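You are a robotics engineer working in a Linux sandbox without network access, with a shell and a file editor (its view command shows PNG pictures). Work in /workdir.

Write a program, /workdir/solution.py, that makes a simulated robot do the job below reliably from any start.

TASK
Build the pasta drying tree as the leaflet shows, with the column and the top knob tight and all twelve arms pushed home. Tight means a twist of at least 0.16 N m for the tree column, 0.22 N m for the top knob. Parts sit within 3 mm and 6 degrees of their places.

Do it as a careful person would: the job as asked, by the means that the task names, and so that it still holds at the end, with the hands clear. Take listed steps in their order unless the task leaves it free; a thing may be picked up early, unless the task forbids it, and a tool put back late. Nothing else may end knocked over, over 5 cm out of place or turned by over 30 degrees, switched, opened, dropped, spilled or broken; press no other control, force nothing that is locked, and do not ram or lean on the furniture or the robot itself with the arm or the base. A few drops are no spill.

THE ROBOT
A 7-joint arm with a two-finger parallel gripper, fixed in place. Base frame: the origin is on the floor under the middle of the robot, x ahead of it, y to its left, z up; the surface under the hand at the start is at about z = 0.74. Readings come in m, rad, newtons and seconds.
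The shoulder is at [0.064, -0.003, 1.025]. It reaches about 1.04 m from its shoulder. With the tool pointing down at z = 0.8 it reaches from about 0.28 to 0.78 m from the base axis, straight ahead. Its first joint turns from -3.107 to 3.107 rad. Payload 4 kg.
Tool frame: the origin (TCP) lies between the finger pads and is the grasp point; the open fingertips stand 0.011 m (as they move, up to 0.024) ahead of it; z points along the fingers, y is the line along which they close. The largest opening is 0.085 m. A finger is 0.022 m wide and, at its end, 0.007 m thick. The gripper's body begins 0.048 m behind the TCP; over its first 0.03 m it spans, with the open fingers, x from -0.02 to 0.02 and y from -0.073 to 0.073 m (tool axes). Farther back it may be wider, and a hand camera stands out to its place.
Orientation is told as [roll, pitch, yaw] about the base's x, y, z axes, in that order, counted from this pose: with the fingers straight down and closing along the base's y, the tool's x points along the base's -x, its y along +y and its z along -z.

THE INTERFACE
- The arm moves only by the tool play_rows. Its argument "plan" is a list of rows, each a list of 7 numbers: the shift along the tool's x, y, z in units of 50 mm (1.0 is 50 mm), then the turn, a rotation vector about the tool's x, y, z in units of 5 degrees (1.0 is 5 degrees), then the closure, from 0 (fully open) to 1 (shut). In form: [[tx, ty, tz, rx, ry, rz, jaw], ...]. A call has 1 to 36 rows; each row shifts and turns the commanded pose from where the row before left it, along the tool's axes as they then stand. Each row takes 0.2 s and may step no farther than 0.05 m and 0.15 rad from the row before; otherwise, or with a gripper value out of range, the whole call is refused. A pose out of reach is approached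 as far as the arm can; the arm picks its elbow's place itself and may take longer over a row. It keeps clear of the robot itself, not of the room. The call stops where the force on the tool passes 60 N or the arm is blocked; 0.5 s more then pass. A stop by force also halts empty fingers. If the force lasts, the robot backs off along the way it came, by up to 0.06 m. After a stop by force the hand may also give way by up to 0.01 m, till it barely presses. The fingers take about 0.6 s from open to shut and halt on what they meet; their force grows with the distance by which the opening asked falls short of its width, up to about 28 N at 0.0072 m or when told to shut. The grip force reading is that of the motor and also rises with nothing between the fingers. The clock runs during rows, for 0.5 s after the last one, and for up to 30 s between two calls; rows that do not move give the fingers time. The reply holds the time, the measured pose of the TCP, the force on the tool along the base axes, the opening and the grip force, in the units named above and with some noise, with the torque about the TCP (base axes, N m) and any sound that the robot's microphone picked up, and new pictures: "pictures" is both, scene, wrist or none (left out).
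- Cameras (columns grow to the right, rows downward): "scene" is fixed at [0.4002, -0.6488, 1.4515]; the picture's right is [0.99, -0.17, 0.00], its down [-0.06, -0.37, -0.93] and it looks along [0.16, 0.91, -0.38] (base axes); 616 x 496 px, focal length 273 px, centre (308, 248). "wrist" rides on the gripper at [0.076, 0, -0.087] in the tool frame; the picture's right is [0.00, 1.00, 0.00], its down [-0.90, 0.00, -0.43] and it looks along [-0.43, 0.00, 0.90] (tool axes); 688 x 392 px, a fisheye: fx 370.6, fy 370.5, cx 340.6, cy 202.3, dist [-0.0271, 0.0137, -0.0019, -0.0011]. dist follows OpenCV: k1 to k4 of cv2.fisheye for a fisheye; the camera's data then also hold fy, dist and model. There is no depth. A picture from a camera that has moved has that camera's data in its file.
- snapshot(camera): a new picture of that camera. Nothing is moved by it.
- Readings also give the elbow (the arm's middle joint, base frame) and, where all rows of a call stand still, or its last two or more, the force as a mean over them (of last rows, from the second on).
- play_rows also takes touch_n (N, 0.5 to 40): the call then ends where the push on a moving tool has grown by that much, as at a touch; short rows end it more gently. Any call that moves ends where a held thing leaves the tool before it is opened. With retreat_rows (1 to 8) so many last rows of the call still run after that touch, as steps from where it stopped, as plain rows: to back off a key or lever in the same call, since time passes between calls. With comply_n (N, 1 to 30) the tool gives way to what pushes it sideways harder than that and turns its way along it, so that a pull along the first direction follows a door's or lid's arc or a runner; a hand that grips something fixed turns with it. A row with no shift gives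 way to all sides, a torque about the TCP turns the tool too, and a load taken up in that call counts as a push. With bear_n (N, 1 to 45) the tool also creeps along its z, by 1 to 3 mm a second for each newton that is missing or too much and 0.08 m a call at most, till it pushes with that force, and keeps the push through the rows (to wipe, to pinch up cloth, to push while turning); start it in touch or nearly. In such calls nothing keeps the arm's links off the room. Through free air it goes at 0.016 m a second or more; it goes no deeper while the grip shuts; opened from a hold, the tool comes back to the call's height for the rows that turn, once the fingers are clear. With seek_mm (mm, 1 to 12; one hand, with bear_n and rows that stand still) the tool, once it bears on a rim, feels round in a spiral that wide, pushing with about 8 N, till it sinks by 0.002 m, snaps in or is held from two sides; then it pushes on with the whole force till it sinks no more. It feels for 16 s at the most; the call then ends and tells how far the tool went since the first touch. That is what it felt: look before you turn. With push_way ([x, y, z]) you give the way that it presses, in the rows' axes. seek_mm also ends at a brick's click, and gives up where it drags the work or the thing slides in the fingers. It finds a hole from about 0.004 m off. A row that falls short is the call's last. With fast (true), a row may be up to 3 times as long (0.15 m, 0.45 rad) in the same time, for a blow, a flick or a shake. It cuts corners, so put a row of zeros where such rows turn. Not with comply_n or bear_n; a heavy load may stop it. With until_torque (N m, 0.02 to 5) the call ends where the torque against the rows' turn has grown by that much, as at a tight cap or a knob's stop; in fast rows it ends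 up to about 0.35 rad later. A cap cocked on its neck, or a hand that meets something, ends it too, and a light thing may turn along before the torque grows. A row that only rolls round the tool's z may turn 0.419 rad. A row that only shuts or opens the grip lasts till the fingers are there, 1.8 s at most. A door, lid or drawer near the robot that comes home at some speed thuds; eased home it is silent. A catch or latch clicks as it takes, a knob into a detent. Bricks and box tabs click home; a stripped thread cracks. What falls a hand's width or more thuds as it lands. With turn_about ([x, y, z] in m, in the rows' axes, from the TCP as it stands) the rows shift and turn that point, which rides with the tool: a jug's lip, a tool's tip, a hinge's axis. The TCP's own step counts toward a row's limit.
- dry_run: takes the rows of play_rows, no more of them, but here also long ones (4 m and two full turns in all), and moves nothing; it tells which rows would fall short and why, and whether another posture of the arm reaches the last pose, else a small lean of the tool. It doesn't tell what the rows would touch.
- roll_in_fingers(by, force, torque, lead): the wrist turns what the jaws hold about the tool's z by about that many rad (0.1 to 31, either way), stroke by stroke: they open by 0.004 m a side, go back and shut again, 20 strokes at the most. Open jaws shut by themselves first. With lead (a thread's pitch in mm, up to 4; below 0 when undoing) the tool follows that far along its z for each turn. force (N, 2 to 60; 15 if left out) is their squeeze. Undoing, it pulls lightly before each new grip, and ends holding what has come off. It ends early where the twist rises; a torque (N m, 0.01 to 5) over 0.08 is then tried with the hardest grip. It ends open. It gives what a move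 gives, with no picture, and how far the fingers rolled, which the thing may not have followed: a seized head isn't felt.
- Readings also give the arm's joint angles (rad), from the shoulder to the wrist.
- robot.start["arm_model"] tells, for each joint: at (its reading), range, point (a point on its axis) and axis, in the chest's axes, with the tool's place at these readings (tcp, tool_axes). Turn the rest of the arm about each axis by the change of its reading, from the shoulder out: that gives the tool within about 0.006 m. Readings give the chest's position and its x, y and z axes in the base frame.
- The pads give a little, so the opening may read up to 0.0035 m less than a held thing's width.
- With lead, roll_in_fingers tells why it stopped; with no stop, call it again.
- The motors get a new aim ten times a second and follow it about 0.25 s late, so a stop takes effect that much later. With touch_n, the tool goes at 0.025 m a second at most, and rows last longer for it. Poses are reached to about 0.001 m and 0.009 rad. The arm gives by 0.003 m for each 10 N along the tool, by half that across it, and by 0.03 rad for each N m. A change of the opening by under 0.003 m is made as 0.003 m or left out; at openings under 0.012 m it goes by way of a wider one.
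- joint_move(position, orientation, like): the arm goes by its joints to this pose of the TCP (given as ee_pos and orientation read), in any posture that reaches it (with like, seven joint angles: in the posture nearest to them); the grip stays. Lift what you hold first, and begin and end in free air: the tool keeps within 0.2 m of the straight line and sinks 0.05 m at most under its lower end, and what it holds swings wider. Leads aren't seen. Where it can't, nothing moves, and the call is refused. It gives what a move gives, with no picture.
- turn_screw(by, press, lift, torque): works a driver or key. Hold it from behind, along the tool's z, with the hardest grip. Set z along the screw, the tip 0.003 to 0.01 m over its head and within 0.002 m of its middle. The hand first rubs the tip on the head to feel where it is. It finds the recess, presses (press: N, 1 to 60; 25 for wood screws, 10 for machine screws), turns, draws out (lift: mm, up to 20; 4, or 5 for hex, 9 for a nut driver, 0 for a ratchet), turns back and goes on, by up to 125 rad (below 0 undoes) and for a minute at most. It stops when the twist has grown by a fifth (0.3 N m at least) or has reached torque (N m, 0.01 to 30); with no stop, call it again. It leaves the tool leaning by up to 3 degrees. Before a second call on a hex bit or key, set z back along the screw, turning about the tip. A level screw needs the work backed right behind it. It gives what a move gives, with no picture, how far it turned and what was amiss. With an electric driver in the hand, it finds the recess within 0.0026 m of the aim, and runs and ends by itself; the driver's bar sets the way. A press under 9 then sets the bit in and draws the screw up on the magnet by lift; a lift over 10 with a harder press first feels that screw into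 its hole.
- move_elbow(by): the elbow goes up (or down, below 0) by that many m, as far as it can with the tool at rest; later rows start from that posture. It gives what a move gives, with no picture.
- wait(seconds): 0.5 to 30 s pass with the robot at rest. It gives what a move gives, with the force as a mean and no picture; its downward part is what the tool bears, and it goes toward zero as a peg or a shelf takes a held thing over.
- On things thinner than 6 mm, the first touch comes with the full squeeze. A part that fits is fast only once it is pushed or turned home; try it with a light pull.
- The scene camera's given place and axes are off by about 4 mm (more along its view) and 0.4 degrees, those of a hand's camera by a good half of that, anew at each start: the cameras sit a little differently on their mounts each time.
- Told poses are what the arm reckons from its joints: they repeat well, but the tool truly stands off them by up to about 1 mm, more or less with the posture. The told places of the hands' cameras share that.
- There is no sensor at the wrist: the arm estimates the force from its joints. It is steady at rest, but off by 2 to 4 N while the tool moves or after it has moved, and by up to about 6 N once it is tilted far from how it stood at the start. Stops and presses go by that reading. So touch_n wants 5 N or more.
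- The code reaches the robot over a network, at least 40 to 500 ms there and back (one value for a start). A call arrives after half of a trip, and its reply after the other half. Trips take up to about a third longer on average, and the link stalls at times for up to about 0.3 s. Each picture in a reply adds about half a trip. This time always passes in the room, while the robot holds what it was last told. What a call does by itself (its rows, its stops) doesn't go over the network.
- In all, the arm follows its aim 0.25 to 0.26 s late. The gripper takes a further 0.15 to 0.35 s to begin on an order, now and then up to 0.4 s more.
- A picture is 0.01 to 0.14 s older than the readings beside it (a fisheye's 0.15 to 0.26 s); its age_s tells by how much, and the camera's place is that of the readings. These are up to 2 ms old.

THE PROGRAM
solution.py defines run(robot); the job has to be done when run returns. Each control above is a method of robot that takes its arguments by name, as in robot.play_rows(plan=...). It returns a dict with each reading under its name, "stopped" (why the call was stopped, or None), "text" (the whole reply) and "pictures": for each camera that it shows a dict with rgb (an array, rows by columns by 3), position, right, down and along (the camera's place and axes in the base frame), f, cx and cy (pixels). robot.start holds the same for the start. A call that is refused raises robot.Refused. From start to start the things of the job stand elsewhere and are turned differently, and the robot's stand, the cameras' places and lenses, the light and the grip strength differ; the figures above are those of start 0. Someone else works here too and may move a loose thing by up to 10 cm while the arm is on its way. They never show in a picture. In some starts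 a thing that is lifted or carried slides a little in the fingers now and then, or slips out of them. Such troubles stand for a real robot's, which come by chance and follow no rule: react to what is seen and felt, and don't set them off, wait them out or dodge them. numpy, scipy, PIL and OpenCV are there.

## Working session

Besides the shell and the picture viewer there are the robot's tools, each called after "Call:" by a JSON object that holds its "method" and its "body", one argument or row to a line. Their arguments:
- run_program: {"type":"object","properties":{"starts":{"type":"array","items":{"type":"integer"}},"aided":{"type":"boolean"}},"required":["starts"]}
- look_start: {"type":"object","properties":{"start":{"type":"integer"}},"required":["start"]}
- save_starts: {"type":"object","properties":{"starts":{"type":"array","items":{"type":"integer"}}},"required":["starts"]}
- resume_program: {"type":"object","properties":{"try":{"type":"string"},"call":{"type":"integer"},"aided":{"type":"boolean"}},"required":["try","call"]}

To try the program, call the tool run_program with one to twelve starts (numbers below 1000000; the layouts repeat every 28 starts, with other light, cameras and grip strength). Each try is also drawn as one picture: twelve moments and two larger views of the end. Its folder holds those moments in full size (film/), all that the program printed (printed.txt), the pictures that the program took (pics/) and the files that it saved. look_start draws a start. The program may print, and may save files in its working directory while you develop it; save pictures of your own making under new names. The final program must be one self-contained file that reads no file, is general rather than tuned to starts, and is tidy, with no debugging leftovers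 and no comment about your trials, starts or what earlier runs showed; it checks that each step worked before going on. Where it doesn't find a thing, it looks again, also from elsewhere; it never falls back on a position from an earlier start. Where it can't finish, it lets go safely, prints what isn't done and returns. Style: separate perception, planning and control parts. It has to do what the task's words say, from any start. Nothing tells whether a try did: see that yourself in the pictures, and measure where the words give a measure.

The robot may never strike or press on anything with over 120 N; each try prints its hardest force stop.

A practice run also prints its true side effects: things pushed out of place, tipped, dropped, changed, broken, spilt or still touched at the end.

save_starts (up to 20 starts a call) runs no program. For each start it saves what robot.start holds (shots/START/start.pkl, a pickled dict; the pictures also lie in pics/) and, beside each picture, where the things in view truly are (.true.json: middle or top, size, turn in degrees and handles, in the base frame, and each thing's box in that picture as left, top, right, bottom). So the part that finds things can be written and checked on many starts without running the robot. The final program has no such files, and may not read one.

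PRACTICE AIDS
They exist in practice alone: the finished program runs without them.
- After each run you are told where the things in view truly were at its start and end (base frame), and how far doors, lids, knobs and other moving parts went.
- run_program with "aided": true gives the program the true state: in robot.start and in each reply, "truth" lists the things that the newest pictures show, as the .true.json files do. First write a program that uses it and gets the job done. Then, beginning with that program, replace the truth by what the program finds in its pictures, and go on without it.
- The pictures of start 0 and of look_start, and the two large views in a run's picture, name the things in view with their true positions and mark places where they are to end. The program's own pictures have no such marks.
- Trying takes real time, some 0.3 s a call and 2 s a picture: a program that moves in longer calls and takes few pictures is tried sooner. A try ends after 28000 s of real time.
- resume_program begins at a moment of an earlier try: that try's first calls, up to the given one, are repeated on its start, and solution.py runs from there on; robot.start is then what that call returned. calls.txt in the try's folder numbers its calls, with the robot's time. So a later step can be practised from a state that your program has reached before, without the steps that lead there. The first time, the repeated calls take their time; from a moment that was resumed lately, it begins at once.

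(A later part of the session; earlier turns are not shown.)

```bash
cd /workdir; cat src/80*.py
```

```text
# ======================================================================================
# Control: handling the parts
# ======================================================================================

class Hands:
    """Picks parts up, fits them and lets them go."""

    STROKE = 0.9

    def __init__(self, arm, eyes):
        self.arm, self.eyes, self.scene, self.planner = arm, eyes, eyes.scene, eyes.planner

    def go(self, pose, opening=None):
        self.arm.travel(pose, self.scene.obstacles(), opening)

    # ---- taking and leaving

    def fetch(self, kind, targets):
        """Sees to it that a part of this kind is held with a grasp that suits one of the targets."""
        arm, planner = self.arm, self.planner
        if arm.held and arm.held.kind is kind and planner.placings(arm.held, targets, arm.posture()):
            return
        if arm.held:
            self.put_aside()
        placing = planner.placing_table(kind, targets)
        if placing.max() <= 0:
            raise NoWay(f"the place of the {kind.name} cannot be reached")
        for _ in range(4):
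            if self.pick_up(kind, placing):
                return
            upturned = kind is KNOB and any(knob.pose.axis[2] < -0.3 for knob in self.scene.of_kind(KNOB))
            if self.pick_up(kind, planner.placing_table(kind, planner.free_places(kind, arm.pose.p, upturned)[::4])):
                self.put_aside()
            elif parts := self.scene.of_kind(kind):
                self.shove(max(parts, key=self.scene.trust))
            else:
                break
        raise Lost(f"no {kind.name} is seen where it can be picked up")

    def pick_up(self, kind, placing):
        """Picks up a part with a grasp that suits placing; returns whether there was room to take one."""
        arm, planner = self.arm, self.planner
        for _ in range(4):
            if not (pick := planner.next_pick(kind, placing, arm.posture())):
                break
            trace("pick", kind.name, pick.score, "lean", np.arccos(-pick.grasp.axis[2]), pick.grasp.p * 1e3)
            views = self.examine(pick)
            part = self.eyes.refit(pick.part, views)
            as_thought = abs(part.pose.axis @ pick.part.pose.axis) > 0.95
            if as_thought and (pick := planner.best_pick(part, placing, arm.posture())):
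                trace("   anew", pick.score, pick.opening * 1e3, "lean", np.arccos(-pick.grasp.axis[2]), pick.grasp.p * 1e3)
                if kind is HUB:
                    pick = pick.spun(self.eyes.hole_turn(Part(HUB, pick.frame), views) or 0.0)
                self.lift(pick)
                return True
        return False

    def examine(self, pick):
        """Close views of the part to be picked; the last one is from the start of the pick."""
        kind, views = pick.part.kind, []
        start = pick.tool.advanced(-self.planner.BACK_OFF)
        if not pick.part.plumb:
            options = list(itertools.product((-0.09, 0.09, -0.06, 0.06, 0.0), (0.02, 0.07, 0.14)))
            poses = [start.shifted(aside * start.R[:, 1] + rise * UP) for aside, rise in options]
            costs = [3 * rise - 6 * abs(aside) for aside, rise in options]
            views.append(self.eyes.look_from(poses, costs, pick.opening))
        elif kind is HUB and unit(start.world(CAMERA_PLACE) - pick.part.middle)[2] > 0.75:
            views.append(self.eyes.look_at(pick.part.middle, bearing(start.R[:, 0]), 0.9, 0.18))
        self.go(start, pick.opening)
        return views + [self.eyes.look()]

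    def lift(self, pick):
        part, start = pick.part, pick.tool.advanced(-self.planner.BACK_OFF)
        if np.any(np.array([*self.arm.pose.gap(start), abs(self.arm.opening - pick.opening)]) > (0.02, 0.12, 0.005)):
            self.go(start, pick.opening)
        try:
            self.take_hold(part.kind, pick.frame, pick.grasp)
        except Lost:
            self.scene.misses.append(part.middle)
            raise
        self.scene.loose.remove(part)
        self.arm.move(self.arm.aim.shifted(self.planner.LIFT * UP), step=0.012)

    def shove(self, part):
        """Pushes a part that cannot be picked up towards where it can, and looks where it has gone."""
        arm, eyes = self.arm, self.eyes
        part = eyes.refit(part, eyes.look_across(part))
        push, (above, *path) = ShovePlanner(self.planner, part).plan()
        trace("shove", part.middle * 1e3, path[0].p * 1e3, push.length * push.way * 1e3, push.turn, path[0].R.T.ravel())
        arm.grip(0)
        self.go(above)
        for pose in path:
            if arm.push(pose, step=0.004, touch_n=7):
                break
        trace("shoved", (arm.pose.p - path[-1].p) * 1e3, arm.force)
        arm.move(arm.pose.shifted(-0.004 * push.way))
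        arm.move(arm.aim.shifted(above.p - path[0].p))
        eyes.take_stock(eyes.look_across(push.outcome(part)) + eyes.sweep())

    def approach(self, pose):
        """Brings the open fingers round a part, the last stretch ready to stop at a touch."""
        self.arm.move(pose.advanced(-0.03))
        if self.arm.push(pose, step=0.005, touch_n=9) and self.arm.pose.gap(pose)[0] > 0.003:
            self.arm.move(pose.advanced(-0.05))
            raise Lost("the fingers met something on their way to a part")

    def close_on(self, kind, opening=0.0):
        self.arm.grip(opening)
        if not self.arm.grips(kind):
            width = self.arm.opening
            self.let_go(kind)
            raise Lost(f"the fingers closed to {1000 * width:.0f} mm and not on the {kind.name}")

    def take_hold(self, kind, frame, hold):
        """Grasps a part with this pose, so that it can be carried."""
        self.approach(frame @ hold)
        self.close_on(kind)
        error = (frame @ hold).inverse() @ self.arm.pose
        self.arm.held = Held(kind, hold @ Pose(error.p * (1, 0, 1), about(1, turn_vector(error.R)[1])))

    def let_go(self, kind):
        """Opens the fingers and draws them back."""
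        self.arm.held = None
        self.arm.grip(open_width(kind))
        self.arm.move(self.arm.aim.advanced(-self.planner.RETREAT), step=0.012)

    def bring(self, targets):
        """Carries the held part to the way in of one of the targets; returns the part's pose at that target."""
        held = self.arm.held
        for target, frame in self.planner.placings(held, targets, self.arm.posture())[:6]:
            with contextlib.suppress(NoWay):
                self.go((frame @ held.grasp).shifted(target.way_out))
                return frame
        raise BadGrip(f"the {held.kind.name} cannot be brought to its place as it is held")

    def put_aside(self):
        """Sets the held part down on a free spot of the table; on its side if it cannot be stood up as it is held."""
        arm, held = self.arm, self.arm.held
        try:
            frame = self.bring(self.planner.free_places(held.kind, arm.pose.p))
        except BadGrip:
            frame = self.bring(self.planner.free_places(held.kind, arm.pose.p, on_side=True))
        arm.move((frame @ held.grasp).shifted(0.03 * UP), step=0.012)
        arm.push((frame @ held.grasp).shifted(-(SET_DOWN_GAP + 0.003) * UP), step=0.004, touch_n=6)
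        arm.push(arm.pose.shifted(0.002 * UP))
        self.scene.loose.append(Part(held.kind, frame.shifted(-SET_DOWN_GAP * UP), 1.0))
        self.let_go(held.kind)

    # ---- the parts on the axis of the tree

    def foot_height(self):
        return self.arm.load().pose.p[2]

    def hover(self, target, post, in_doubt):
        """Brings the held part over the post, which has to be seen there; returns the part's pose at the target."""
        def centred(pose):
            return Pose(self.scene.on_axis(pose.p[2]), pose.R)

        frame = self.bring([replace(target, pose=centred(target.pose))])
        if self.eyes.sight_post(replace(post, pose=centred(post.pose)), in_doubt):
            frame = self.bring([replace(target, pose=centred(target.pose))])
        return centred(frame)

    def find_post(self, frame, top, tries):
        """Lowers the held part until the post with this top is in its bore.

        Returns the tool's pose for the part at the frame, or None if the bore was not found.
        The knob has to sink the furthest, because the rim of its bore also lets it sink when it is held askew.
        """
        arm, inside = self.arm, top - frame.p[2]
        enough = 0.75 * inside if arm.held.kind is KNOB else min(0.009, inside / 2)
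        across = unit(at_height(arm.pose.R[:, 1], 0))
        for offset in search_offsets(0.0018 * np.cross(UP, across), 0.0018 * across, tries):
            seated = (frame @ arm.held.grasp).shifted(offset)
            above = seated.shifted((inside + 0.005) * UP)
            arm.move(above)
            arm.push(above.shifted(-min(0.02, inside + 0.0115) * UP), step=0.003, touch_n=6)
            trace("peck", offset * 1e3, (self.foot_height() - top) * 1e3, arm.force)
            if self.foot_height() < top - enough:
                return seated
            if self.foot_height() > top + 0.003:
                break
            arm.move(above)
        arm.move(above.shifted(0.02 * UP))
        return None

    def lower(self, seated, rest):
        """Lowers the held part along its post until something bears it at about this height."""
        for _ in range(3):
            self.arm.push(seated.shifted(-0.007 * UP), step=0.005, touch_n=8)
            if self.foot_height() < rest + 0.006:
                break

    def mount(self, kind, post, rest, yaw=0.0):
        """Fetches a part and leaves it on the post, with its foot at the height rest."""
        arm, top = self.arm, post.pose.p[2] + post.kind.length
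        clear = top + (0.045 if kind is COLUMN else 0.025)
        target = Target(upright(self.scene.on_axis(rest), yaw), (clear - rest) * UP, kind is HUB)
        self.fetch(kind, [target])
        frame = target.pose
        try:
            for in_doubt, tries in ((False, 5), (True, 25)):
                frame = self.hover(target, post, in_doubt)
                if seated := self.find_post(frame, top, tries):
                    break
            else:
                raise BadGrip(f"the {kind.name} does not go on its post")
            if top - rest > FREE_DROP + 0.001:
                self.lower(seated, rest)
            trace("rest", (self.foot_height() - rest) * 1e3, arm.force)
            if self.foot_height() < rest - 0.0045:
                arm.move(arm.pose.shifted((clear - self.foot_height()) * UP))
                raise Lost(f"there is nothing under the {kind.name}")
            arm.push(arm.pose.shifted(0.0012 * UP))
        except Lost:
            if arm.held or level_distance(arm.pose.p, frame.p) > 0.05:
                raise
        self.scene.mounted.append(Part(kind, frame))
        self.let_go(kind)

    def reach_round(self, part, holds, turn):
        """Brings the open fingers round a mounted part for turning it; earlier holds are preferred."""
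        frame, hold = self.planner.mounted_grip(
            part, stack(holds), 0.1 * np.arange(len(holds)), self.arm.posture(), turn)
        self.go((frame @ hold).advanced(-self.planner.RETREAT), max(open_width(part.kind), 0.04))
        self.approach(frame @ hold)
        return frame, hold

    def turn_hub(self, hub, turn):
        """Turns a hub that sits on the rod."""
        holds = [grasp(HUB, lean, -0.005, level, high)
                 for lean, level in ((1.4, 0.013), (1.2, 0.01), (1.0, 0.007), (0.8, 0.004)) for high in (False, True)]
        frame, hold = self.reach_round(hub, holds, turn)
        self.close_on(HUB)
        self.arm.play([frame @ spin(angle) @ hold for angle in np.linspace(0, turn, int(abs(turn) / 0.06) + 2)[1:]])
        hub.pose = hub.pose @ spin(turn)
        self.let_go(HUB)

    # ---- the threads

    def spin_down(self, part, hold, seat, torque):
        """Rolls a part down its thread to the height seat; returns whether the twist rose to the torque there.

        The open fingers stay round it.
        """
        left, stop = 2 * np.pi * (part.pose.p[2] - seat) / THREAD_PITCH + 8, None
        self.reach_round(part, [hold], -1.5)
        while left > 2 and not stop:
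            self.arm.keep_elbow_up(0.05)
            angle, stop = self.arm.roll(min(left, 12.0), torque)
            left -= max(angle, 1.0)
        part.pose = upright(self.scene.on_axis(seat))
        return TORQUE_MET in (stop or "")

    def screw_knob(self, knob):
        """Screws the knob down and, once it bears its torque, well beyond that; returns whether it is tight."""
        tight = self.spin_down(knob, grasp(KNOB, 0.0, 0.0, KNOB_CENTRE - 0.012), stack_height(3), KNOB_TORQUE)
        if tight:
            self.arm.roll(1.0, 1.8 * KNOB_TORQUE)
        self.let_go(KNOB)
        return tight

    def screw_column(self, column):
        """Spins the column down by its rod and tightens it by its shaft; returns whether it is tight.

        The torque on a leaning hand is only roughly known. So two short strokes in a row have to meet about twice
        the torque, and a last one goes on until the fingers slip, with a grip too light to turn the base.
        """
        self.spin_down(column, grasp(ROD, 0.0, 0.0, COLUMN.length - 0.035), TABLE_Z + BASE_HEIGHT, 0.1)
        self.let_go(ROD)
        holds = [grasp(COLUMN, lean, -0.009, 0.07) for lean in (0.85, 0.7, 1.1)]
        frame, hold = self.reach_round(column, holds, -self.STROKE)
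        turns, firm = [], False
        while not firm and len(turns) < 10 and turns.count(np.inf) < 4:
            turns.append(self.stroke(frame, hold, 1.85 * COLUMN_TORQUE))
            firm = len(turns) > 1 and max(turns[-2:]) < 0.35
        if firm:
            self.stroke(frame, hold, 3.75 * COLUMN_TORQUE, COLUMN.grip_width - 0.005)
        self.let_go(COLUMN)
        return firm

    def stroke(self, frame, hold, torque, opening=0.0):
        """Turns the column slowly and goes back open; returns how soon it met the torque, infinite if it did not."""
        arm = self.arm
        self.close_on(COLUMN, opening)
        stop = arm.play([frame @ spin(-angle) @ hold for angle in np.arange(0.04, self.STROKE, 0.04)],
                        until_torque=torque)
        turned = -turn_vector(arm.pose.R @ (frame @ hold).R.T)[2]
        trace("tighten", turned, stop, arm.reply["ft_torque"], arm.force, arm.reply["grip_force"])
        arm.grip(open_width(COLUMN))
        arm.play([frame @ spin(-angle) @ hold for angle in np.linspace(turned, 0, int(abs(turned) / 0.1) + 2)[1:]])
        return turned if TORQUE_MET in (stop or "") else np.inf

    # ---- the arms

    def plug_in(self, hub):
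        """Fetches an arm and pushes it home in a free hole of the hub."""
        arm, scene = self.arm, self.scene
        targets = [hole_target(hole) for hole in scene.free_holes(hub)]
        self.fetch(ARM, targets)
        self.eyes.look()
        self.eyes.check_held()
        options = self.planner.placings(arm.held, targets, arm.posture())
        if not options:
            raise BadGrip("the arm cannot be brought to a hole as it is held")
        hole = self.eyes.measure_hole(hub, options[0][0].pose.axis)
        frame = self.bring([hole_target(hole)])
        with contextlib.suppress(Lost):
            if not Insertion(arm, frame).from_outside():
                raise Trouble("the arm does not go into its hole")
        self.release_in(hole)

    def release_in(self, hole):
        """Lets an arm go in a hole and looks whether it is home; if in doubt, also from above."""
        scene = self.scene
        scene.mounted.append(hanging(hole))
        self.let_go(ARM)
        seen = self.eyes.hanging_in(hole, [self.eyes.look()])
        if seen and seen.support > 0.45 and scene.protrusion(seen) < 2 * PROTRUSION:
            scene.mounted[-1] = seen
        else:
            self.eyes.inspect_arms()
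            if not any(part.distance(hole.advanced(0.04).p) < 0.004 for part in scene.built(ARM)):
                raise Lost("the arm is not in its hole")

    def push_home(self, part):
        """Takes hold of an arm that stands out of its hole and pushes it to the bottom."""
        holes = [hole for hub in self.scene.built(HUB) for hole in hole_poses(hub.pose)]
        hole = min(holes, key=lambda hole: part.distance(hole.advanced(0.03).p))
        part.support = 0.0
        frame, hold = self.planner.mounted_grip(part, *grasp_choices(ARM), self.arm.posture())
        self.go((frame @ hold).advanced(-self.planner.RETREAT), open_width(ARM))
        self.take_hold(ARM, frame, hold)
        out = max(self.scene.protrusion(part), 0.0)
        self.scene.mounted.remove(part)
        with contextlib.suppress(Lost):
            Insertion(self.arm, frame.advanced(-out)).from_inside()
        self.release_in(hole)


class Insertion:
    """Pushes the held arm into a hole by feel; frame is its pose at the bottom. Depths count from there outwards.

    Resistance is the force reading plus a share for how far the tool lags behind its aim, which is less noisy.
    """

    OUTSIDE, ENTERED, NEARLY, PRESSED, FORCED = 0.025, 0.014, 0.0025, -0.0025, -0.0065
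    STIFFNESS, TOUCH, BOTTOM = 1500.0, 3.9, 4.8

    def __init__(self, arm, frame):
        self.arm, self.way, self.home = arm, frame.axis, frame @ arm.held.grasp
        self.tare()

    def tare(self):
        self.free_force, self.free_lag = self.arm.force, self.arm.pose.p - self.arm.aim.p

    @property
    def depth(self):
        return (self.arm.pose.p - self.free_lag - self.home.p) @ self.way

    def press(self, depth, step=0.002):
        """Aims the tip at this depth; returns the resistance."""
        self.arm.push(self.home.shifted(depth * self.way), step)
        force = self.arm.force - self.free_force
        trace("   press", depth * 1e3, "at", self.depth * 1e3, "F",
              np.array([force @ self.way, force @ np.cross(UP, self.way), force[2]]))
        return force @ self.way + self.STIFFNESS * (self.depth - depth)

    def give_way(self):
        """Follows the sideways force, which would wedge the arm in the hole."""
        force = self.arm.force - self.free_force
        aside = force - (force @ self.way) * self.way
        self.home = self.home.shifted(0.0004 * max(np.linalg.norm(aside) - 1.5, 0) * unit(aside))

    def ease_off(self):
        """Takes the push off: a tree that is let go while it is tipped flings the arm out."""
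        for _ in range(5):
            if self.press(self.depth - 0.0005) < self.TOUCH:
                break

    def from_outside(self):
        """Feels for the hole and pushes on to its bottom; returns whether it got there, else it draws out."""
        first = self.home
        for offset in search_offsets(0.0018 * UP, 0.0018 * np.cross(UP, self.way), 13):
            self.home = first.shifted(offset)
            self.press(self.OUTSIDE, 0.006)
            self.tare()
            trace("probe", offset * 1e3)
            if self.press(self.ENTERED) < self.TOUCH and self.from_inside():
                return True
            self.press(self.OUTSIDE, 0.005)
        self.press(0.035, 0.006)
        return False

    def from_inside(self):
        """Pushes on until something resists; returns whether that was at the depth of the bottom."""
        for depth in np.arange(self.NEARLY, max(self.depth - 0.002, 2 * self.NEARLY), 0.006)[::-1]:
            self.give_way()
            if (nearly := self.press(depth, 0.004)) > self.TOUCH:
                self.ease_off()
                return False
        self.give_way()
        felt = any(self.press(depth) - nearly > self.BOTTOM for depth in (self.PRESSED, self.FORCED))
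        self.ease_off()
        return felt
```

```bash
cd /workdir/runs; for r in 068_start37 068_start39 068_start501 068_start36; do echo "=== $r"; n=$(grep -n "does not go into" $r/trace.txt | head -1 | cut -d: -f1); sed -n "$((n-55)),$((n))p" $r/trace.txt | cut -c1-150; done
```

```text
=== 068_start37
[514 1395s c119]    press 2.50 at 5.26 F [ 4.4  1.6 -1.8]
[515 1396s c119]    press 4.76 at 5.37 F [ 1.5 -0.2 -1. ]
[516 1398s c119]    press 25.00 at 24.70 F [-1.6  0.6 -0.4]
[517 1399s c119]    press 25.00 at 24.70 F [-0.7  0.4 -1.5]
[517 1399s c119] probe [0.  0.  1.8]
[518 1400s c119]    press 14.00 at 17.26 F [7.7 0.6 1.1]
[519 1402s c119]    press 25.00 at 25.00 F [ 0.5 -0.1  0.2]
[520 1403s c119]    press 25.00 at 24.76 F [0.5 0.2 0. ]
[520 1403s c119] probe [ 0.1 -1.8  0. ]
[521 1405s c119]    press 14.00 at 16.18 F [ 3.3  0.4 -2.4]
[522 1406s c119]    press 25.00 at 25.29 F [-0.1  0.5 -0.1]
[523 1407s c119]    press 25.00 at 24.63 F [ 0.4 -0.4  0.2]
[523 1407s c119] probe [-0.1  1.8  0. ]
[524 1409s c119]    press 14.00 at 17.44 F [ 5.7 -0.2 -0.8]
[525 1410s c119]    press 25.00 at 25.00 F [-1.   0.3  0.1]
[526 1412s c119]    press 25.00 at 25.49 F [-1.   1.1  0.4]
[526 1412s c119] probe [ 0.1 -1.8 -1.8]
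[527 1414s c119]    press 14.00 at 14.10 F [ 1.8 -1.   0. ]
[528 1415s c119]    press 8.50 at 8.30 F [ 1.9 -1.2 -0.2]
[529 1416s c119]    press 2.50 at 3.10 F [ 4.  -0.4  0.4]
[530 1417s c119]    press 2.60 at 3.00 F [ 4.2 -0.5  0.4]
[531 1418s c119]    press 2.50 at 3.00 F [ 4.1 -0.7  0.4]
[532 1419s c119]    press 2.50 at 2.90 F [ 4.1 -0.8  0.3]
[533 1420s c119]    press 2.40 at 2.80 F [ 3.9 -0.8  0.3]
[534 1421s c119]    press 2.30 at 2.80 F [ 3.7 -0.8  0.3]
[535 1422s c119]    press 25.00 at 24.89 F [-1.3 -0.6  0.1]
[536 1423s c119]    press 25.00 at 25.40 F [-0.4 -1.7  0. ]
[536 1423s c119] probe [-0.1  1.8 -1.8]
[537 1425s c119]    press 14.00 at 17.88 F [7.6 0.6 1.5]
[538 1427s c119]    press 25.00 at 24.81 F [0.5 0.7 1.4]
[539 1428s c119]    press 25.00 at 24.40 F [ 1.  -0.3  0.3]
[539 1428s c119] probe [ 0.1 -1.8  1.8]
[540 1430s c119]    press 14.00 at 17.77 F [7.1 0.4 0.1]
[541 1431s c119]    press 25.00 at 25.29 F [-0.4  0.  -0.4]
[542 1432s c119]    press 25.00 at 25.22 F [0.9 0.3 0.1]
[542 1432s c119] probe [-0.1  1.8  1.8]
[543 1434s c119]    press 14.00 at 17.67 F [ 7.   1.2 -0.5]
[544 1436s c119]    press 25.00 at 24.30 F [-1.3  0.5 -0.1]
[545 1436s c119]    press 25.00 at 25.45 F [-0.6  0.7 -0.3]
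[545 1436s c119] probe [-0.   0.  -3.6]
[546 1438s c119]    press 14.00 at 16.75 F [ 5.9 -0.1  0.1]
[547 1440s c119]    press 25.00 at 24.39 F [-0.5  0.4 -0.6]
[548 1441s c119]    press 25.00 at 24.69 F [-0.4 -0.1 -1. ]
[548 1441s c119] probe [0.  0.  3.6]
[549 1443s c119]    press 14.00 at 17.28 F [7.5 0.7 0.6]
[550 1444s c119]    press 25.00 at 24.22 F [-0.5 -0.3  1.1]
[551 1446s c119]    press 25.00 at 24.85 F [ 0.7 -0.1  1.4]
[551 1446s c119] probe [ 0.1 -1.8 -3.6]
[552 1448s c119]    press 14.00 at 17.47 F [7.2 0.9 0.8]
[553 1449s c119]    press 25.00 at 24.21 F [-1.2  0.4  0.1]
[554 1450s c119]    press 25.00 at 24.72 F [-0.7 -1.2 -0.2]
[554 1450s c119] probe [-0.1  1.8 -3.6]
[555 1452s c119]    press 14.00 at 18.67 F [7.1 1.3 0.2]
[556 1453s c119]    press 25.00 at 24.43 F [-1.6 -0.3 -0.2]
[557 1454s c119]    press 35.00 at 34.71 F [-1.2 -0.4  0.9]
[557 1454s c119] TROUBLE the arm does not go into its hole
=== 068_start39
[547 1618s c147]    sighted tree 0.80 [ 0.3  0.6 -0.4]
[547 1618s c147]    hole 0.53 0.73 -2.00 2.00
[549 1627s c147]    press 25.00 at 25.25 F [0.9 0.1 0.1]
[549 1627s c147] probe [0. 0. 0.]
[550 1629s c147]    press 14.00 at 17.45 F [ 5.5  1.3 -0.9]
[551 1631s c147]    press 25.00 at 25.45 F [-2.   1.3 -0.3]
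[552 1632s c147]    press 25.00 at 25.28 F [-1.8  1.7 -0.3]
[552 1632s c147] probe [-0.  -0.  -1.8]
[553 1634s c147]    press 14.00 at 16.53 F [ 7.5 -0.7 -1. ]
[554 1636s c147]    press 25.00 at 24.82 F [-1.3 -0.7  1.2]
[555 1637s c147]    press 25.00 at 25.05 F [-0.5 -0.5 -1.2]
[555 1637s c147] probe [0.  0.  1.8]
[556 1639s c147]    press 14.00 at 17.07 F [ 8.1 -1.2  3.6]
[557 1641s c147]    press 25.00 at 25.33 F [1.2 1.9 2.7]
[558 1642s c147]    press 25.00 at 24.56 F [2.  1.  2.6]
[558 1642s c147] probe [1.8 0.3 0. ]
[559 1644s c147]    press 14.00 at 17.39 F [ 4.1 -1.8  0.9]
[560 1646s c147]    press 25.00 at 25.03 F [-4.1 -0.3  0.1]
[561 1647s c147]    press 25.00 at 25.36 F [-4.1 -1.   0.5]
[561 1647s c147] probe [-1.8 -0.3  0. ]
[562 1650s c147]    press 14.00 at 17.14 F [ 9.8 -0.4 -1.7]
[563 1651s c147]    press 25.00 at 24.57 F [ 1.4  0.5 -0.4]
[564 1652s c147]    press 25.00 at 25.31 F [ 2.2 -0.2 -0.6]
[564 1652s c147] probe [ 1.8  0.3 -1.8]
[565 1655s c147]    press 14.00 at 16.89 F [ 6.4 -1.1 -0.5]
[566 1656s c147]    press 25.00 at 25.10 F [-1.9 -0.5 -0.2]
[567 1658s c147]    press 25.00 at 24.61 F [-0.6 -1.4 -1.5]
[567 1658s c147] probe [-1.8 -0.3 -1.8]
[568 1660s c147]    press 14.00 at 17.25 F [ 7.3 -1.  -1.1]
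[569 1662s c147]    press 25.00 at 24.97 F [ 0.3  2.2 -1.4]
[570 1663s c147]    press 25.00 at 24.72 F [ 1.8  1.9 -1.1]
[570 1663s c147] probe [1.8 0.3 1.8]
[571 1665s c147]    press 14.00 at 17.78 F [ 5.6 -0.9  0.7]
[572 1667s c147]    press 25.00 at 25.67 F [-1.9 -1.3  2.3]
[573 1668s c147]    press 25.00 at 25.25 F [-2.3 -0.7  1.9]
[573 1668s c147] probe [-1.8 -0.3  1.8]
[574 1670s c147]    press 14.00 at 17.83 F [ 8.2  0.5 -1.1]
[575 1672s c147]    press 25.00 at 25.61 F [-0.1  0.7 -0.7]
[576 1673s c147]    press 25.00 at 25.30 F [ 0.5 -0.3  0.4]
[576 1673s c147] probe [-0.  -0.  -3.6]
[577 1676s c147]    press 14.00 at 17.37 F [ 8.1 -0.9 -1. ]
[578 1677s c147]    press 25.00 at 24.71 F [ 0.9  1.  -0.9]
[579 1679s c147]    press 25.00 at 24.79 F [ 1.3 -0.2 -4.1]
[579 1679s c147] probe [0.  0.  3.6]
[580 1681s c147]    press 14.00 at 17.50 F [ 6.2 -2.   2.1]
[581 1683s c147]    press 25.00 at 25.29 F [-0.4 -0.   4.1]
[582 1684s c147]    press 25.00 at 25.80 F [ 0.6 -0.4  5.4]
[582 1684s c147] probe [ 1.8  0.3 -3.6]
[583 1686s c147]    press 14.00 at 16.20 F [ 5.1 -0.7 -2. ]
[584 1688s c147]    press 25.00 at 24.49 F [-2.5  0.7 -2. ]
[585 1689s c147]    press 25.00 at 24.67 F [-0.5 -0.7 -1.5]
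[585 1689s c147] probe [-1.8 -0.3 -3.6]
[586 1692s c147]    press 14.00 at 16.71 F [ 7.5 -1.1 -2.3]
[587 1693s c147]    press 25.00 at 25.49 F [-0.1  0.1 -1.2]
[588 1695s c147]    press 35.00 at 35.00 F [-1.7  0.3 -0.9]
[588 1695s c147] TROUBLE the arm does not go into its hole
=== 068_start501
[336 1138s c77]    sighted tree 0.94 [-1.1  0.2  0.5]
[336 1138s c77]    hole 0.53 0.93 2.50 1.60
[338 1143s c78]    press 25.00 at 24.51 F [-0.   0.5 -0.8]
[338 1143s c78] probe [0. 0. 0.]
[339 1145s c78]    press 14.00 at 15.70 F [ 3.1 -1.3  0.8]
[340 1146s c78]    press 25.00 at 25.17 F [-2.7 -1.9  0.2]
[341 1148s c78]    press 25.00 at 25.20 F [-1.8 -1.8  0.5]
[341 1148s c78] probe [ 0.   0.  -1.8]
[342 1150s c78]    press 14.00 at 16.18 F [ 8.1 -0.4  1.3]
[343 1151s c78]    press 25.00 at 24.72 F [-0.3  0.2 -0.3]
[344 1153s c78]    press 25.00 at 24.61 F [0.4 1.2 0. ]
[344 1153s c78] probe [0.  0.  1.8]
[345 1155s c78]    press 14.00 at 17.03 F [ 8.1 -0.6  0.1]
[346 1157s c78]    press 25.00 at 25.13 F [-0.2  0.3 -0.6]
[347 1158s c78]    press 25.00 at 25.01 F [0.  0.1 0.2]
[347 1158s c78] probe [-1.7 -0.7  0. ]
[348 1160s c78]    press 14.00 at 16.92 F [8.1 0.3 0.2]
[349 1162s c78]    press 25.00 at 24.53 F [-0.3 -0.3  0. ]
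[350 1163s c78]    press 25.00 at 24.48 F [ 0.7 -0.9  0.5]
[350 1163s c78] probe [1.7 0.7 0. ]
[351 1165s c78]    press 14.00 at 17.46 F [8.6 0.5 0.4]
[352 1167s c78]    press 25.00 at 25.17 F [-0.3  0.6 -1.8]
[353 1168s c78]    press 25.00 at 24.40 F [ 0.1  1.6 -1.4]
[353 1168s c78] probe [-1.7 -0.7 -1.8]
[354 1170s c78]    press 14.00 at 17.44 F [ 8.9 -0.8  0.8]
[355 1172s c78]    press 25.00 at 25.15 F [-2.7 -0.9  0.8]
[356 1173s c78]    press 25.00 at 24.95 F [-1.5 -1.   0.1]
[356 1173s c78] probe [ 1.7  0.7 -1.8]
[357 1176s c78]    press 14.00 at 17.53 F [9.8 0.3 0.8]
[358 1177s c78]    press 25.00 at 25.05 F [0.7 0.8 0.3]
[359 1178s c78]    press 25.00 at 25.42 F [ 2.1  0.6 -0.2]
[359 1178s c78] probe [-1.7 -0.7  1.8]
[360 1180s c78]    press 14.00 at 17.29 F [ 9.2 -1.   1.3]
[361 1182s c78]    press 25.00 at 23.96 F [-0.9 -0.1  0.8]
[362 1183s c78]    press 25.00 at 24.19 F [-0.4 -0.6  1.1]
[362 1183s c78] probe [1.7 0.7 1.8]
[363 1186s c78]    press 14.00 at 17.20 F [ 8.7 -0.2  0.7]
[364 1187s c78]    press 25.00 at 24.83 F [-2.1 -0.   0.6]
[365 1189s c78]    press 25.00 at 25.10 F [-0.7  0.6  1.1]
[365 1189s c78] probe [ 0.   0.  -3.6]
[366 1191s c78]    press 14.00 at 17.22 F [ 9.4 -0.8  0.2]
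[367 1192s c78]    press 25.00 at 25.04 F [-0.2 -0.3 -1.1]
[368 1194s c78]    press 25.00 at 24.70 F [ 0.1 -0.4 -1.2]
[368 1194s c78] probe [0.  0.  3.6]
[369 1196s c78]    press 14.00 at 17.01 F [8.7 0.2 0.6]
[370 1198s c78]    press 25.00 at 24.31 F [-0.2  0.6 -1.2]
[371 1199s c78]    press 25.00 at 25.16 F [0.1 1.7 0.3]
[371 1199s c78] probe [-1.7 -0.7 -3.6]
[372 1201s c78]    press 14.00 at 17.23 F [ 8.9 -0.8  0.4]
[373 1203s c78]    press 25.00 at 24.31 F [-0.6 -0.7 -0.9]
[374 1204s c78]    press 25.00 at 24.41 F [-0.5 -1.4 -0.5]
[374 1204s c78] probe [ 1.7  0.7 -3.6]
[375 1206s c78]    press 14.00 at 17.61 F [ 9.5 -0.2  1. ]
[376 1208s c78]    press 25.00 at 24.94 F [-1.3 -0.3 -0.5]
[377 1210s c78]    press 35.00 at 34.58 F [-1.1 -1.1  0.4]
[377 1210s c78] TROUBLE the arm does not go into its hole
=== 068_start36
[547 1401s c133] probe [ 0.  -0.  -1.8]
[548 1403s c133]    press 14.00 at 14.94 F [5.9 0.3 0.6]
[549 1404s c133]    press 25.00 at 24.88 F [-0.7  1.5 -2.3]
[550 1405s c133]    press 25.00 at 24.88 F [ 0.2  1.  -3.2]
[550 1405s c133] probe [0.  0.  1.8]
[551 1407s c133]    press 14.00 at 15.15 F [ 4.4  0.3 -0.4]
[552 1408s c133]    press 25.00 at 24.81 F [-0.5 -1.   2.6]
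[553 1410s c133]    press 25.00 at 24.96 F [-0.4 -0.3  3.1]
[553 1410s c133] probe [-0.1  1.8  0. ]
[554 1412s c133]    press 14.00 at 15.22 F [ 3.9  1.9 -1. ]
[555 1413s c133]    press 25.00 at 25.41 F [-0.6 -1.2 -1.8]
[556 1414s c133]    press 25.00 at 24.89 F [ 1.  -2.2 -1.5]
[556 1414s c133] probe [ 0.1 -1.8  0. ]
[557 1416s c133]    press 14.00 at 16.12 F [6.2 1.7 2. ]
[558 1417s c133]    press 25.00 at 25.24 F [-1.8  0.9  0.7]
[559 1418s c133]    press 25.00 at 24.93 F [-1.2  1.7  1.2]
[559 1418s c133] probe [-0.1  1.8 -1.8]
[560 1420s c133]    press 14.00 at 16.58 F [ 7.6 -1.9  1.7]
[561 1421s c133]    press 25.00 at 25.11 F [ 0.2 -3.1 -2.4]
[562 1422s c133]    press 25.00 at 24.82 F [ 1.5 -3.  -2.7]
[562 1422s c133] probe [ 0.1 -1.8 -1.8]
[563 1424s c133]    press 14.00 at 16.39 F [8.5 1.9 5.3]
[564 1426s c133]    press 25.00 at 25.01 F [-1.5  1.9  2.4]
[565 1427s c133]    press 25.00 at 25.18 F [0.3 2.7 0.7]
[565 1427s c133] probe [-0.1  1.8  1.8]
[566 1429s c133]    press 14.00 at 15.62 F [4.4 0.7 1.4]
[567 1430s c133]    press 25.00 at 24.89 F [-2.1 -1.1  1.3]
[568 1431s c133]    press 25.00 at 24.65 F [-1.  -1.8  1. ]
[568 1431s c133] probe [ 0.1 -1.8  1.8]
[569 1433s c133]    press 14.00 at 15.40 F [4.4 0.7 0.3]
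[570 1434s c133]    press 25.00 at 24.79 F [-2.9  1.7  0.4]
[571 1435s c133]    press 25.00 at 24.86 F [-1.   1.5  1.1]
[571 1435s c133] probe [ 0.  -0.  -3.6]
[572 1437s c133]    press 14.00 at 16.57 F [9.3 1.2 1. ]
[573 1439s c133]    press 25.00 at 25.28 F [-1.1  0.9  0.1]
[574 1440s c133]    press 25.00 at 25.39 F [ 1.2  0.9 -1.3]
[574 1440s c133] probe [0.  0.  3.6]
[575 1442s c133]    press 14.00 at 13.28 F [ 1.2  0.4 -0.2]
[576 1443s c133]    press 8.50 at 8.70 F [ 3.3 -1.3 -1.4]
[577 1444s c133]    press 2.50 at 2.39 F [ 4.9 -1.6 -1.7]
[578 1445s c133]    press 1.89 at 2.18 F [ 5.6 -1.7 -1.9]
[579 1446s c133]    press 1.68 at 2.08 F [ 5.4 -1.7 -2. ]
[580 1447s c133]    press 1.58 at 1.98 F [ 5.2 -1.7 -2.1]
[581 1448s c133]    press 1.48 at 1.98 F [ 4.9 -1.7 -2. ]
[582 1449s c133]    press 1.48 at 1.88 F [ 4.8 -1.7 -2. ]
[583 1451s c133]    press 25.00 at 24.94 F [ 0.3 -1.4 -1.5]
[584 1452s c133]    press 25.00 at 24.73 F [ 0.7 -0.8  0.7]
[584 1452s c133] probe [-0.1  1.8 -3.6]
[585 1454s c133]    press 14.00 at 16.57 F [8.  0.1 1.9]
[586 1455s c133]    press 25.00 at 24.86 F [-0.8 -0.7 -1. ]
[587 1456s c133]    press 25.00 at 24.78 F [ 0.7 -1.8 -0.3]
[587 1456s c133] probe [ 0.1 -1.8 -3.6]
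[588 1458s c133]    press 14.00 at 17.20 F [5.7 1.5 0.9]
[589 1459s c133]    press 25.00 at 24.82 F [-2.6  1.   0.1]
[590 1461s c133]    press 35.00 at 34.95 F [-3.   1.7  0.4]
[590 1461s c133] TROUBLE the arm does not go into its hole
```

```bash
cd /workdir; cat src/90*.py src/60*.py
```

```text
# ======================================================================================
# The job
# ======================================================================================

class Job:
    """The steps of the leaflet. Each can be begun again after trouble."""

    LEVELS = ("bottom", "middle", "top")
    ATTEMPTS, YAW_TOLERANCE = 10, np.radians(3)

    def __init__(self, robot):
        self.arm = Arm(robot)
        self.scene = Scene(self.arm.kin.shoulder)
        self.planner = GraspPlanner(self.arm.kin, self.scene)
        self.eyes = Eyes(self.arm, self.scene, self.planner)
        self.hands = Hands(self.arm, self.eyes)
        self.left = list(self.steps())

    def steps(self):
        yield "looking over the table", self.eyes.survey
        yield "setting the column on its stud", self.set_column
        yield "screwing the column tight", self.screw_column
        for level, name in enumerate(self.LEVELS):
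            yield f"fitting the {name} hub", functools.partial(self.fit_hub, level)
            yield f"fitting the {name} spacer", functools.partial(self.fit_spacer, level)
        yield "staggering the hubs", self.stagger_hubs
        yield "setting the knob on the rod", self.set_knob
        yield "screwing the knob tight", self.screw_knob
        yield "making room at the arms", self.free_arms
        for (level, name), count in itertools.product(enumerate(self.LEVELS), range(1, 5)):
            yield f"fitting arm {count} of the {name} hub", functools.partial(self.fit_arms, level, count)
        yield "checking that all arms are home", self.check_arms

    def work(self):
        """Does the steps in their order, up to one that keeps failing."""
        while self.left and self.persist(*self.left[0]):
            del self.left[0]

    def persist(self, name, step):
        trace("STEP", name)
        trouble = None
        for attempt in range(self.ATTEMPTS):
            try:
                if trouble and self.scene.base:
                    self.recover(trouble, thorough=attempt > 1 and attempt % 2 == 0)
                step()
                return True
            except Trouble as error:
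                trouble = error
            except (ValueError, IndexError) as error:
                trouble = Lost(f"the pictures gave too little to compute with ({error})")
            print(f"Trouble while {name}: {trouble}.")
            trace("TROUBLE", trouble)
        return False

    def recover(self, trouble, thorough):
        """Gives up a bad grip, and looks over the table again if something is not in its place."""
        if self.arm.held and isinstance(trouble, BadGrip):
            self.hands.put_aside()
        if thorough or isinstance(trouble, Lost):
            self.eyes.take_stock(self.eyes.sweep())
        if self.arm.held and thorough:
            self.hands.put_aside()

    def stand_clear(self):
        """Puts down what is still held and takes the hand up and away from the tree."""
        arm = self.arm
        with contextlib.suppress(Trouble):
            if arm.held:
                self.hands.put_aside()
        with contextlib.suppress(Trouble):
            if self.scene.base and arm.pose.p[2] < stack_height(3) + 0.07:
                self.eyes.look_down_on(self.scene.on_axis(stack_height(3)), wrap(arm.posture()[5]), 0.25)

    def rod(self):
        return Part(ROD, upright(self.scene.on_axis(stack_height(0))))

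    def set_column(self):
        if not self.scene.built(COLUMN):
            self.hands.mount(COLUMN, self.scene.base, TABLE_Z + BASE.length - FREE_DROP)
        self.eyes.confirm(self.scene.built(COLUMN)[0])

    def screw_column(self):
        self.screw_tight(self.hands.screw_column, self.scene.built(COLUMN)[0])

    def screw_tight(self, screw, part):
        if not any(screw(part) for _ in range(4)):
            raise Trouble(f"the {part.kind.name} does not get tight")
        self.eyes.check_tree()

    def fit_hub(self, level):
        hubs = self.scene.built(HUB)
        if len(hubs) == level:
            yaw = bearing(hubs[-1].pose.R[:, 0]) + HUB_STAGGER if hubs else self.planner.first_hub_yaw()
            self.hands.mount(HUB, self.rod(), stack_height(level), yaw)
        hub = self.scene.built(HUB)[level]
        self.eyes.confirm(hub)
        if (turn := self.eyes.hole_turn(hub, [self.eyes.latest])) is not None:
            self.eyes.turn_hubs({hub: turn})

    def fit_spacer(self, level):
        if len(self.scene.built(SPACER)) == level:
            self.hands.mount(SPACER, self.rod(), stack_height(level) + HUB.length)
        self.eyes.confirm(self.scene.built(SPACER)[level])

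    def stagger_hubs(self):
        """Turns the upper hubs until each stands 30 degrees on from the one below."""
        hubs = self.scene.built(HUB)
        for _ in range(6):
            if not self.eyes.check_tree():
                raise Trouble("the holes of a hub are not seen")
            yaws = np.array([bearing(hub.pose.R[:, 0]) for hub in hubs])
            errors = wrap(yaws - yaws[0] - HUB_STAGGER * np.arange(3), np.pi / 2)
            if np.ptp(errors) < self.YAW_TOLERANCE:
                return
            wrong = 1 if abs(errors[1]) > self.YAW_TOLERANCE / 2 else 2
            self.hands.turn_hub(hubs[wrong], -errors[wrong])
        raise Trouble("the hubs do not stay staggered")

    def set_knob(self):
        if not self.scene.built(KNOB):
            self.hands.mount(KNOB, self.rod(), stack_height(0) + ROD.length - FREE_DROP)
        self.eyes.confirm(self.scene.built(KNOB)[0])

    def screw_knob(self):
        self.screw_tight(self.hands.screw_knob, self.scene.built(KNOB)[0])

    def free_arms(self):
        """Pushes out the arms that lie cornered, while the tree is still slim; what fails is left for later."""
        for _ in range(3):
            cornered = [arm for arm in self.scene.of_kind(ARM) if self.planner.cornered(arm)]
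            if not cornered:
                break
            try:
                self.hands.shove(max(cornered, key=self.scene.trust))
            except Trouble as trouble:
                print(f"Trouble while making room at an arm: {trouble}.")
                trace("TROUBLE", trouble)
                self.eyes.take_stock(self.eyes.sweep())

    def fit_arms(self, level, count):
        hub = self.scene.built(HUB)[level]
        while len(self.scene.arms_of(hub)) < count:
            self.hands.plug_in(hub)
            for _ in range(2):
                if standing_out := self.scene.standing_out(2 * PROTRUSION):
                    self.hands.push_home(standing_out[0])

    def check_arms(self):
        """Looks at all arms; fits those that are missing and pushes home those that stand out."""
        for _ in range(KIT[ARM]):
            self.eyes.inspect_arms()
            if standing_out := self.scene.standing_out(PROTRUSION):
                self.hands.push_home(standing_out[0])
            elif len(self.scene.built(ARM)) == KIT[ARM]:
                return
            for level in range(3):
                self.fit_arms(level, 4)
        raise Trouble("not all arms stay home")


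def run(robot):
    job = Job(robot)
    try:
        job.work()
    finally:
        job.stand_clear()
        print("Not done: " + "; ".join(name for name, _ in job.left) + "." if job.left else "The tree is built.")
# ======================================================================================
# Control: rows for the arm and the fingers
# ======================================================================================

class Arm:
    """Turns poses and paths into rows, and keeps the latest readings and what is in the hand."""

    SHIFT_UNIT, TURN_UNIT, MAX_ROWS = 0.05, np.radians(5), 36

    def __init__(self, robot):
        self.robot = robot
        self.kin = Kinematics(robot.start)
        self.closure, self.held = 0.0, None
        self.read(robot.start)
        self.aim = self.pose

    def read(self, reply):
        self.reply = reply
        self.pose = Pose(np.array(reply["ee_pos"]),
                         Rotation.from_euler("xyz", reply["orientation"]).as_matrix() @ TOOL_DOWN)
        self.opening = reply["width"]
        self.force = np.array(reply.get("mean force", reply["force"]))

    def call(self, control, **arguments):
        try:
            self.read(getattr(self.robot, control)(**arguments))
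        except self.robot.Refused as refusal:
            raise Trouble(f"the robot refused {control}: {refusal}") from refusal
        return self.reply["stopped"]

    def posture(self):
        """The elbow-up posture for the present pose, on the winding that the wrist really has."""
        q = self.kin.inverse(self.pose)
        roll = self.reply["joint angles"][6]
        q[5] = roll + wrap(q[5] - roll)
        return q

    def load(self):
        return self.held.part(self.pose)

    def spheres(self, opening=None):
        """Spheres round the hand, opened to this width if that is wider, and round what it holds."""
        hand = hand_spheres(max(self.opening, opening or 0.0))
        return np.vstack([hand, self.held.spheres()]) if self.held else hand

    def grips(self, kind):
        """Whether the fingers are as far apart as a part of this kind is wide."""
        return -0.005 < self.opening - kind.grip_width < 0.0022

    def play(self, poses, **options):
        """Steps the commanded pose through the poses; returns why it stopped early, or None."""
        poses = self.line(self.aim, poses[0], 0.049, 0.148) + poses[1:]
        for first in range(0, len(poses), self.MAX_ROWS):
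            aims = [self.aim, *poses[first:first + self.MAX_ROWS]]
            rows = [np.r_[one.local(other.p) / self.SHIFT_UNIT, turn_vector(one.R.T @ other.R) / self.TURN_UNIT,
                          self.closure].tolist() for one, other in itertools.pairwise(aims)]
            stop = self.call("play_rows", plan=rows, **options)
            shift, turn = aims[-1].gap(self.pose)
            stop = stop or (FELL_SHORT if shift > 0.015 or turn > 0.05 else None)
            self.aim = self.pose if stop else aims[-1]
            if self.held and (self.opening < 0.004 or "left the tool" in (stop or "")):
                kind, self.held = self.held.kind, None
                raise Lost(f"the {kind.name} has left the fingers")
            if stop:
                return stop
        return None

    def line(self, start, goal, step=0.04, turn=0.13):
        """Poses along the straight line, at most one step apart."""
        shift, angle = start.gap(goal)
        count = int(max(1, np.ceil(shift / step), np.ceil(angle / turn)))
        return [start.towards(goal, (i + 1) / count) for i in range(count)]

    def push(self, goal, step=0.003, **options):
        """Goes straight towards a goal at which something may be in the way."""
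        return self.play(self.line(self.aim, goal, step) + [goal], **options)

    def move(self, goal, step=0.02):
        """Goes straight to a goal through free air."""
        if stop := self.play(self.line(self.aim, goal, step) + [goal]):
            raise Trouble(f"a straight move was stopped: {stop}")
        self.settle()

    def settle(self):
        """In free air, takes the measured pose as a hint of where the commanded one really is."""
        self.aim = self.aim.towards(self.pose, 0.6)

    def travel(self, goal, obstacles, opening=None):
        """Goes to the goal round the obstacles.

        Empty fingers take on the opening on the way, or at the goal if the start is too narrow for that.
        """
        opening = None if self.held else opening
        if self.kin.margin(self.kin.inverse(goal)) < -0.06:
            raise NoWay("a pose is out of reach")
        self.face_forwards(obstacles)
        narrow = self.kin.gaps(self.posture()[None], self.spheres(opening), obstacles)[0] < 0.002
        self.route(goal, obstacles, None if narrow else opening)
        if opening and narrow:
            trace("   opens late")
            self.grip(opening)

    def route(self, goal, obstacles, opening=None):
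        """Plans and follows a path to the goal, and anew from where the arm falls short."""
        spheres = self.spheres(opening)
        for _ in range(3):
            self.keep_elbow_up()
            legs = RoadMap(self.kin, self.posture(), self.kin.inverse(goal), spheres, obstacles).legs()
            if legs is None:
                raise NoWay("there is no clear path to a pose")
            if opening:
                self.closure = self.closure_for(opening)
            stop = self.follow(self.paced(legs, goal), obstacles)
            if stop not in (None, FELL_SHORT):
                raise Lost(f"something is in the robot's way ({stop})")
            if self.pose.gap(goal)[0] < 0.008 and stop is None:
                return
        raise NoWay("the arm fell short of a pose")

    def face_forwards(self, obstacles):
        """Turns the first joint round if it faces away from the hand, where it would soon come to its end.

        That is done with the upper arm upright, so that the hand stays where it is.
        """
        q, joints = self.posture(), self.reply["joint angles"]
        if abs(joints[0] - q[0]) > 1.8 and abs(joints[1]) > 0.2:
            q[1:5] = 0.0, 1.35, 0.0, np.pi - 1.35
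            self.route(self.kin.forward(q)[2], obstacles)
            self.call("move_elbow", by=0.3)
            trace("   facing", np.array(self.reply["joint angles"]) * 100, self.pose.p * 1e3)
            self.call("joint_move", position=self.reply["ee_pos"], orientation=self.reply["orientation"],
                      like=np.insert(q, 2, 0.0).tolist())
            trace("   faced", np.array(self.reply["joint angles"]) * 100, self.pose.p * 1e3)
            self.aim = self.pose

    def follow(self, poses, obstacles):
        """Plays a path; where the arm's links pass near something, in short stretches with the elbow kept up."""
        postures = self.kin.inverse(stack(poses))
        tight = self.kin.link_clearance(postures, obstacles).min() < 0.045
        for stretch in np.array_split(np.arange(len(poses)), -(-len(poses) // 7) if tight else 1):
            if stop := self.play([poses[i] for i in stretch]):
                return stop
            self.settle()
            self.keep_elbow_up(self.kin.ELBOW_PLAY if tight else 0.08)
        return None

    def paced(self, legs, goal):
        """Row poses along dense legs, with a rest at each corner and at half speed where the elbow passes the mast."""
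        poses = []
        for leg in legs:
            shifts = np.linalg.norm(np.diff(leg.p, axis=0), axis=1) / 0.04
            turns = np.linalg.norm(turn_vector(leg.R[1:] @ np.swapaxes(leg.R[:-1], 1, 2)), axis=1) / 0.13
            by_mast = self.kin.swing(self.kin.inverse(leg[1:])) > 0.1
            effort = np.r_[0, np.cumsum(np.maximum(shifts, turns) * (1 + by_mast))]
            for mark in np.linspace(0, effort[-1], int(np.ceil(effort[-1])) + 1)[1:]:
                index = np.interp(mark, effort, np.arange(len(effort)))
                low = min(int(index), len(effort) - 2)
                pose = leg[low].towards(leg[low + 1], index - low)
                poses += self.line(poses[-1] if poses else self.aim, pose, 0.049, 0.148)
            poses += poses[-1:]
        return poses[:-1] + self.line(poses[-1] if poses else self.aim, goal) + [goal]

    def keep_elbow_up(self, slack=0.08):
        """Paths are planned for the elbow at its highest, but it drifts aside as the arm moves."""
        if np.linalg.norm(self.kin.forward(self.posture())[0] - self.reply["elbow"]) > slack:
            self.call("move_elbow", by=0.3)
            self.settle()

    @staticmethod
    def closure_for(opening):
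        return float(np.clip(1 - opening / MAX_OPENING, 0, 1))

    def grip(self, opening):
        self.closure = self.closure_for(opening)
        self.play([self.aim])

    def roll(self, angle, torque):
        """Rolls what is between the fingers clockwise down a thread; returns how far, and why it stopped or None."""
        stop = self.call("roll_in_fingers", by=angle, force=20, torque=torque, lead=1000 * THREAD_PITCH)
        self.aim, self.closure = self.pose, self.closure_for(self.opening)
        trace("rolled", angle, torque, self.reply["fingers rolled"], stop, self.pose.p)
        return self.reply["fingers rolled"], stop

    def picture(self):
        """A picture of the hand camera, taken once the arm is at rest."""
        self.play([self.aim], pictures="wrist")
        return self.reply["pictures"]["wrist"]
```

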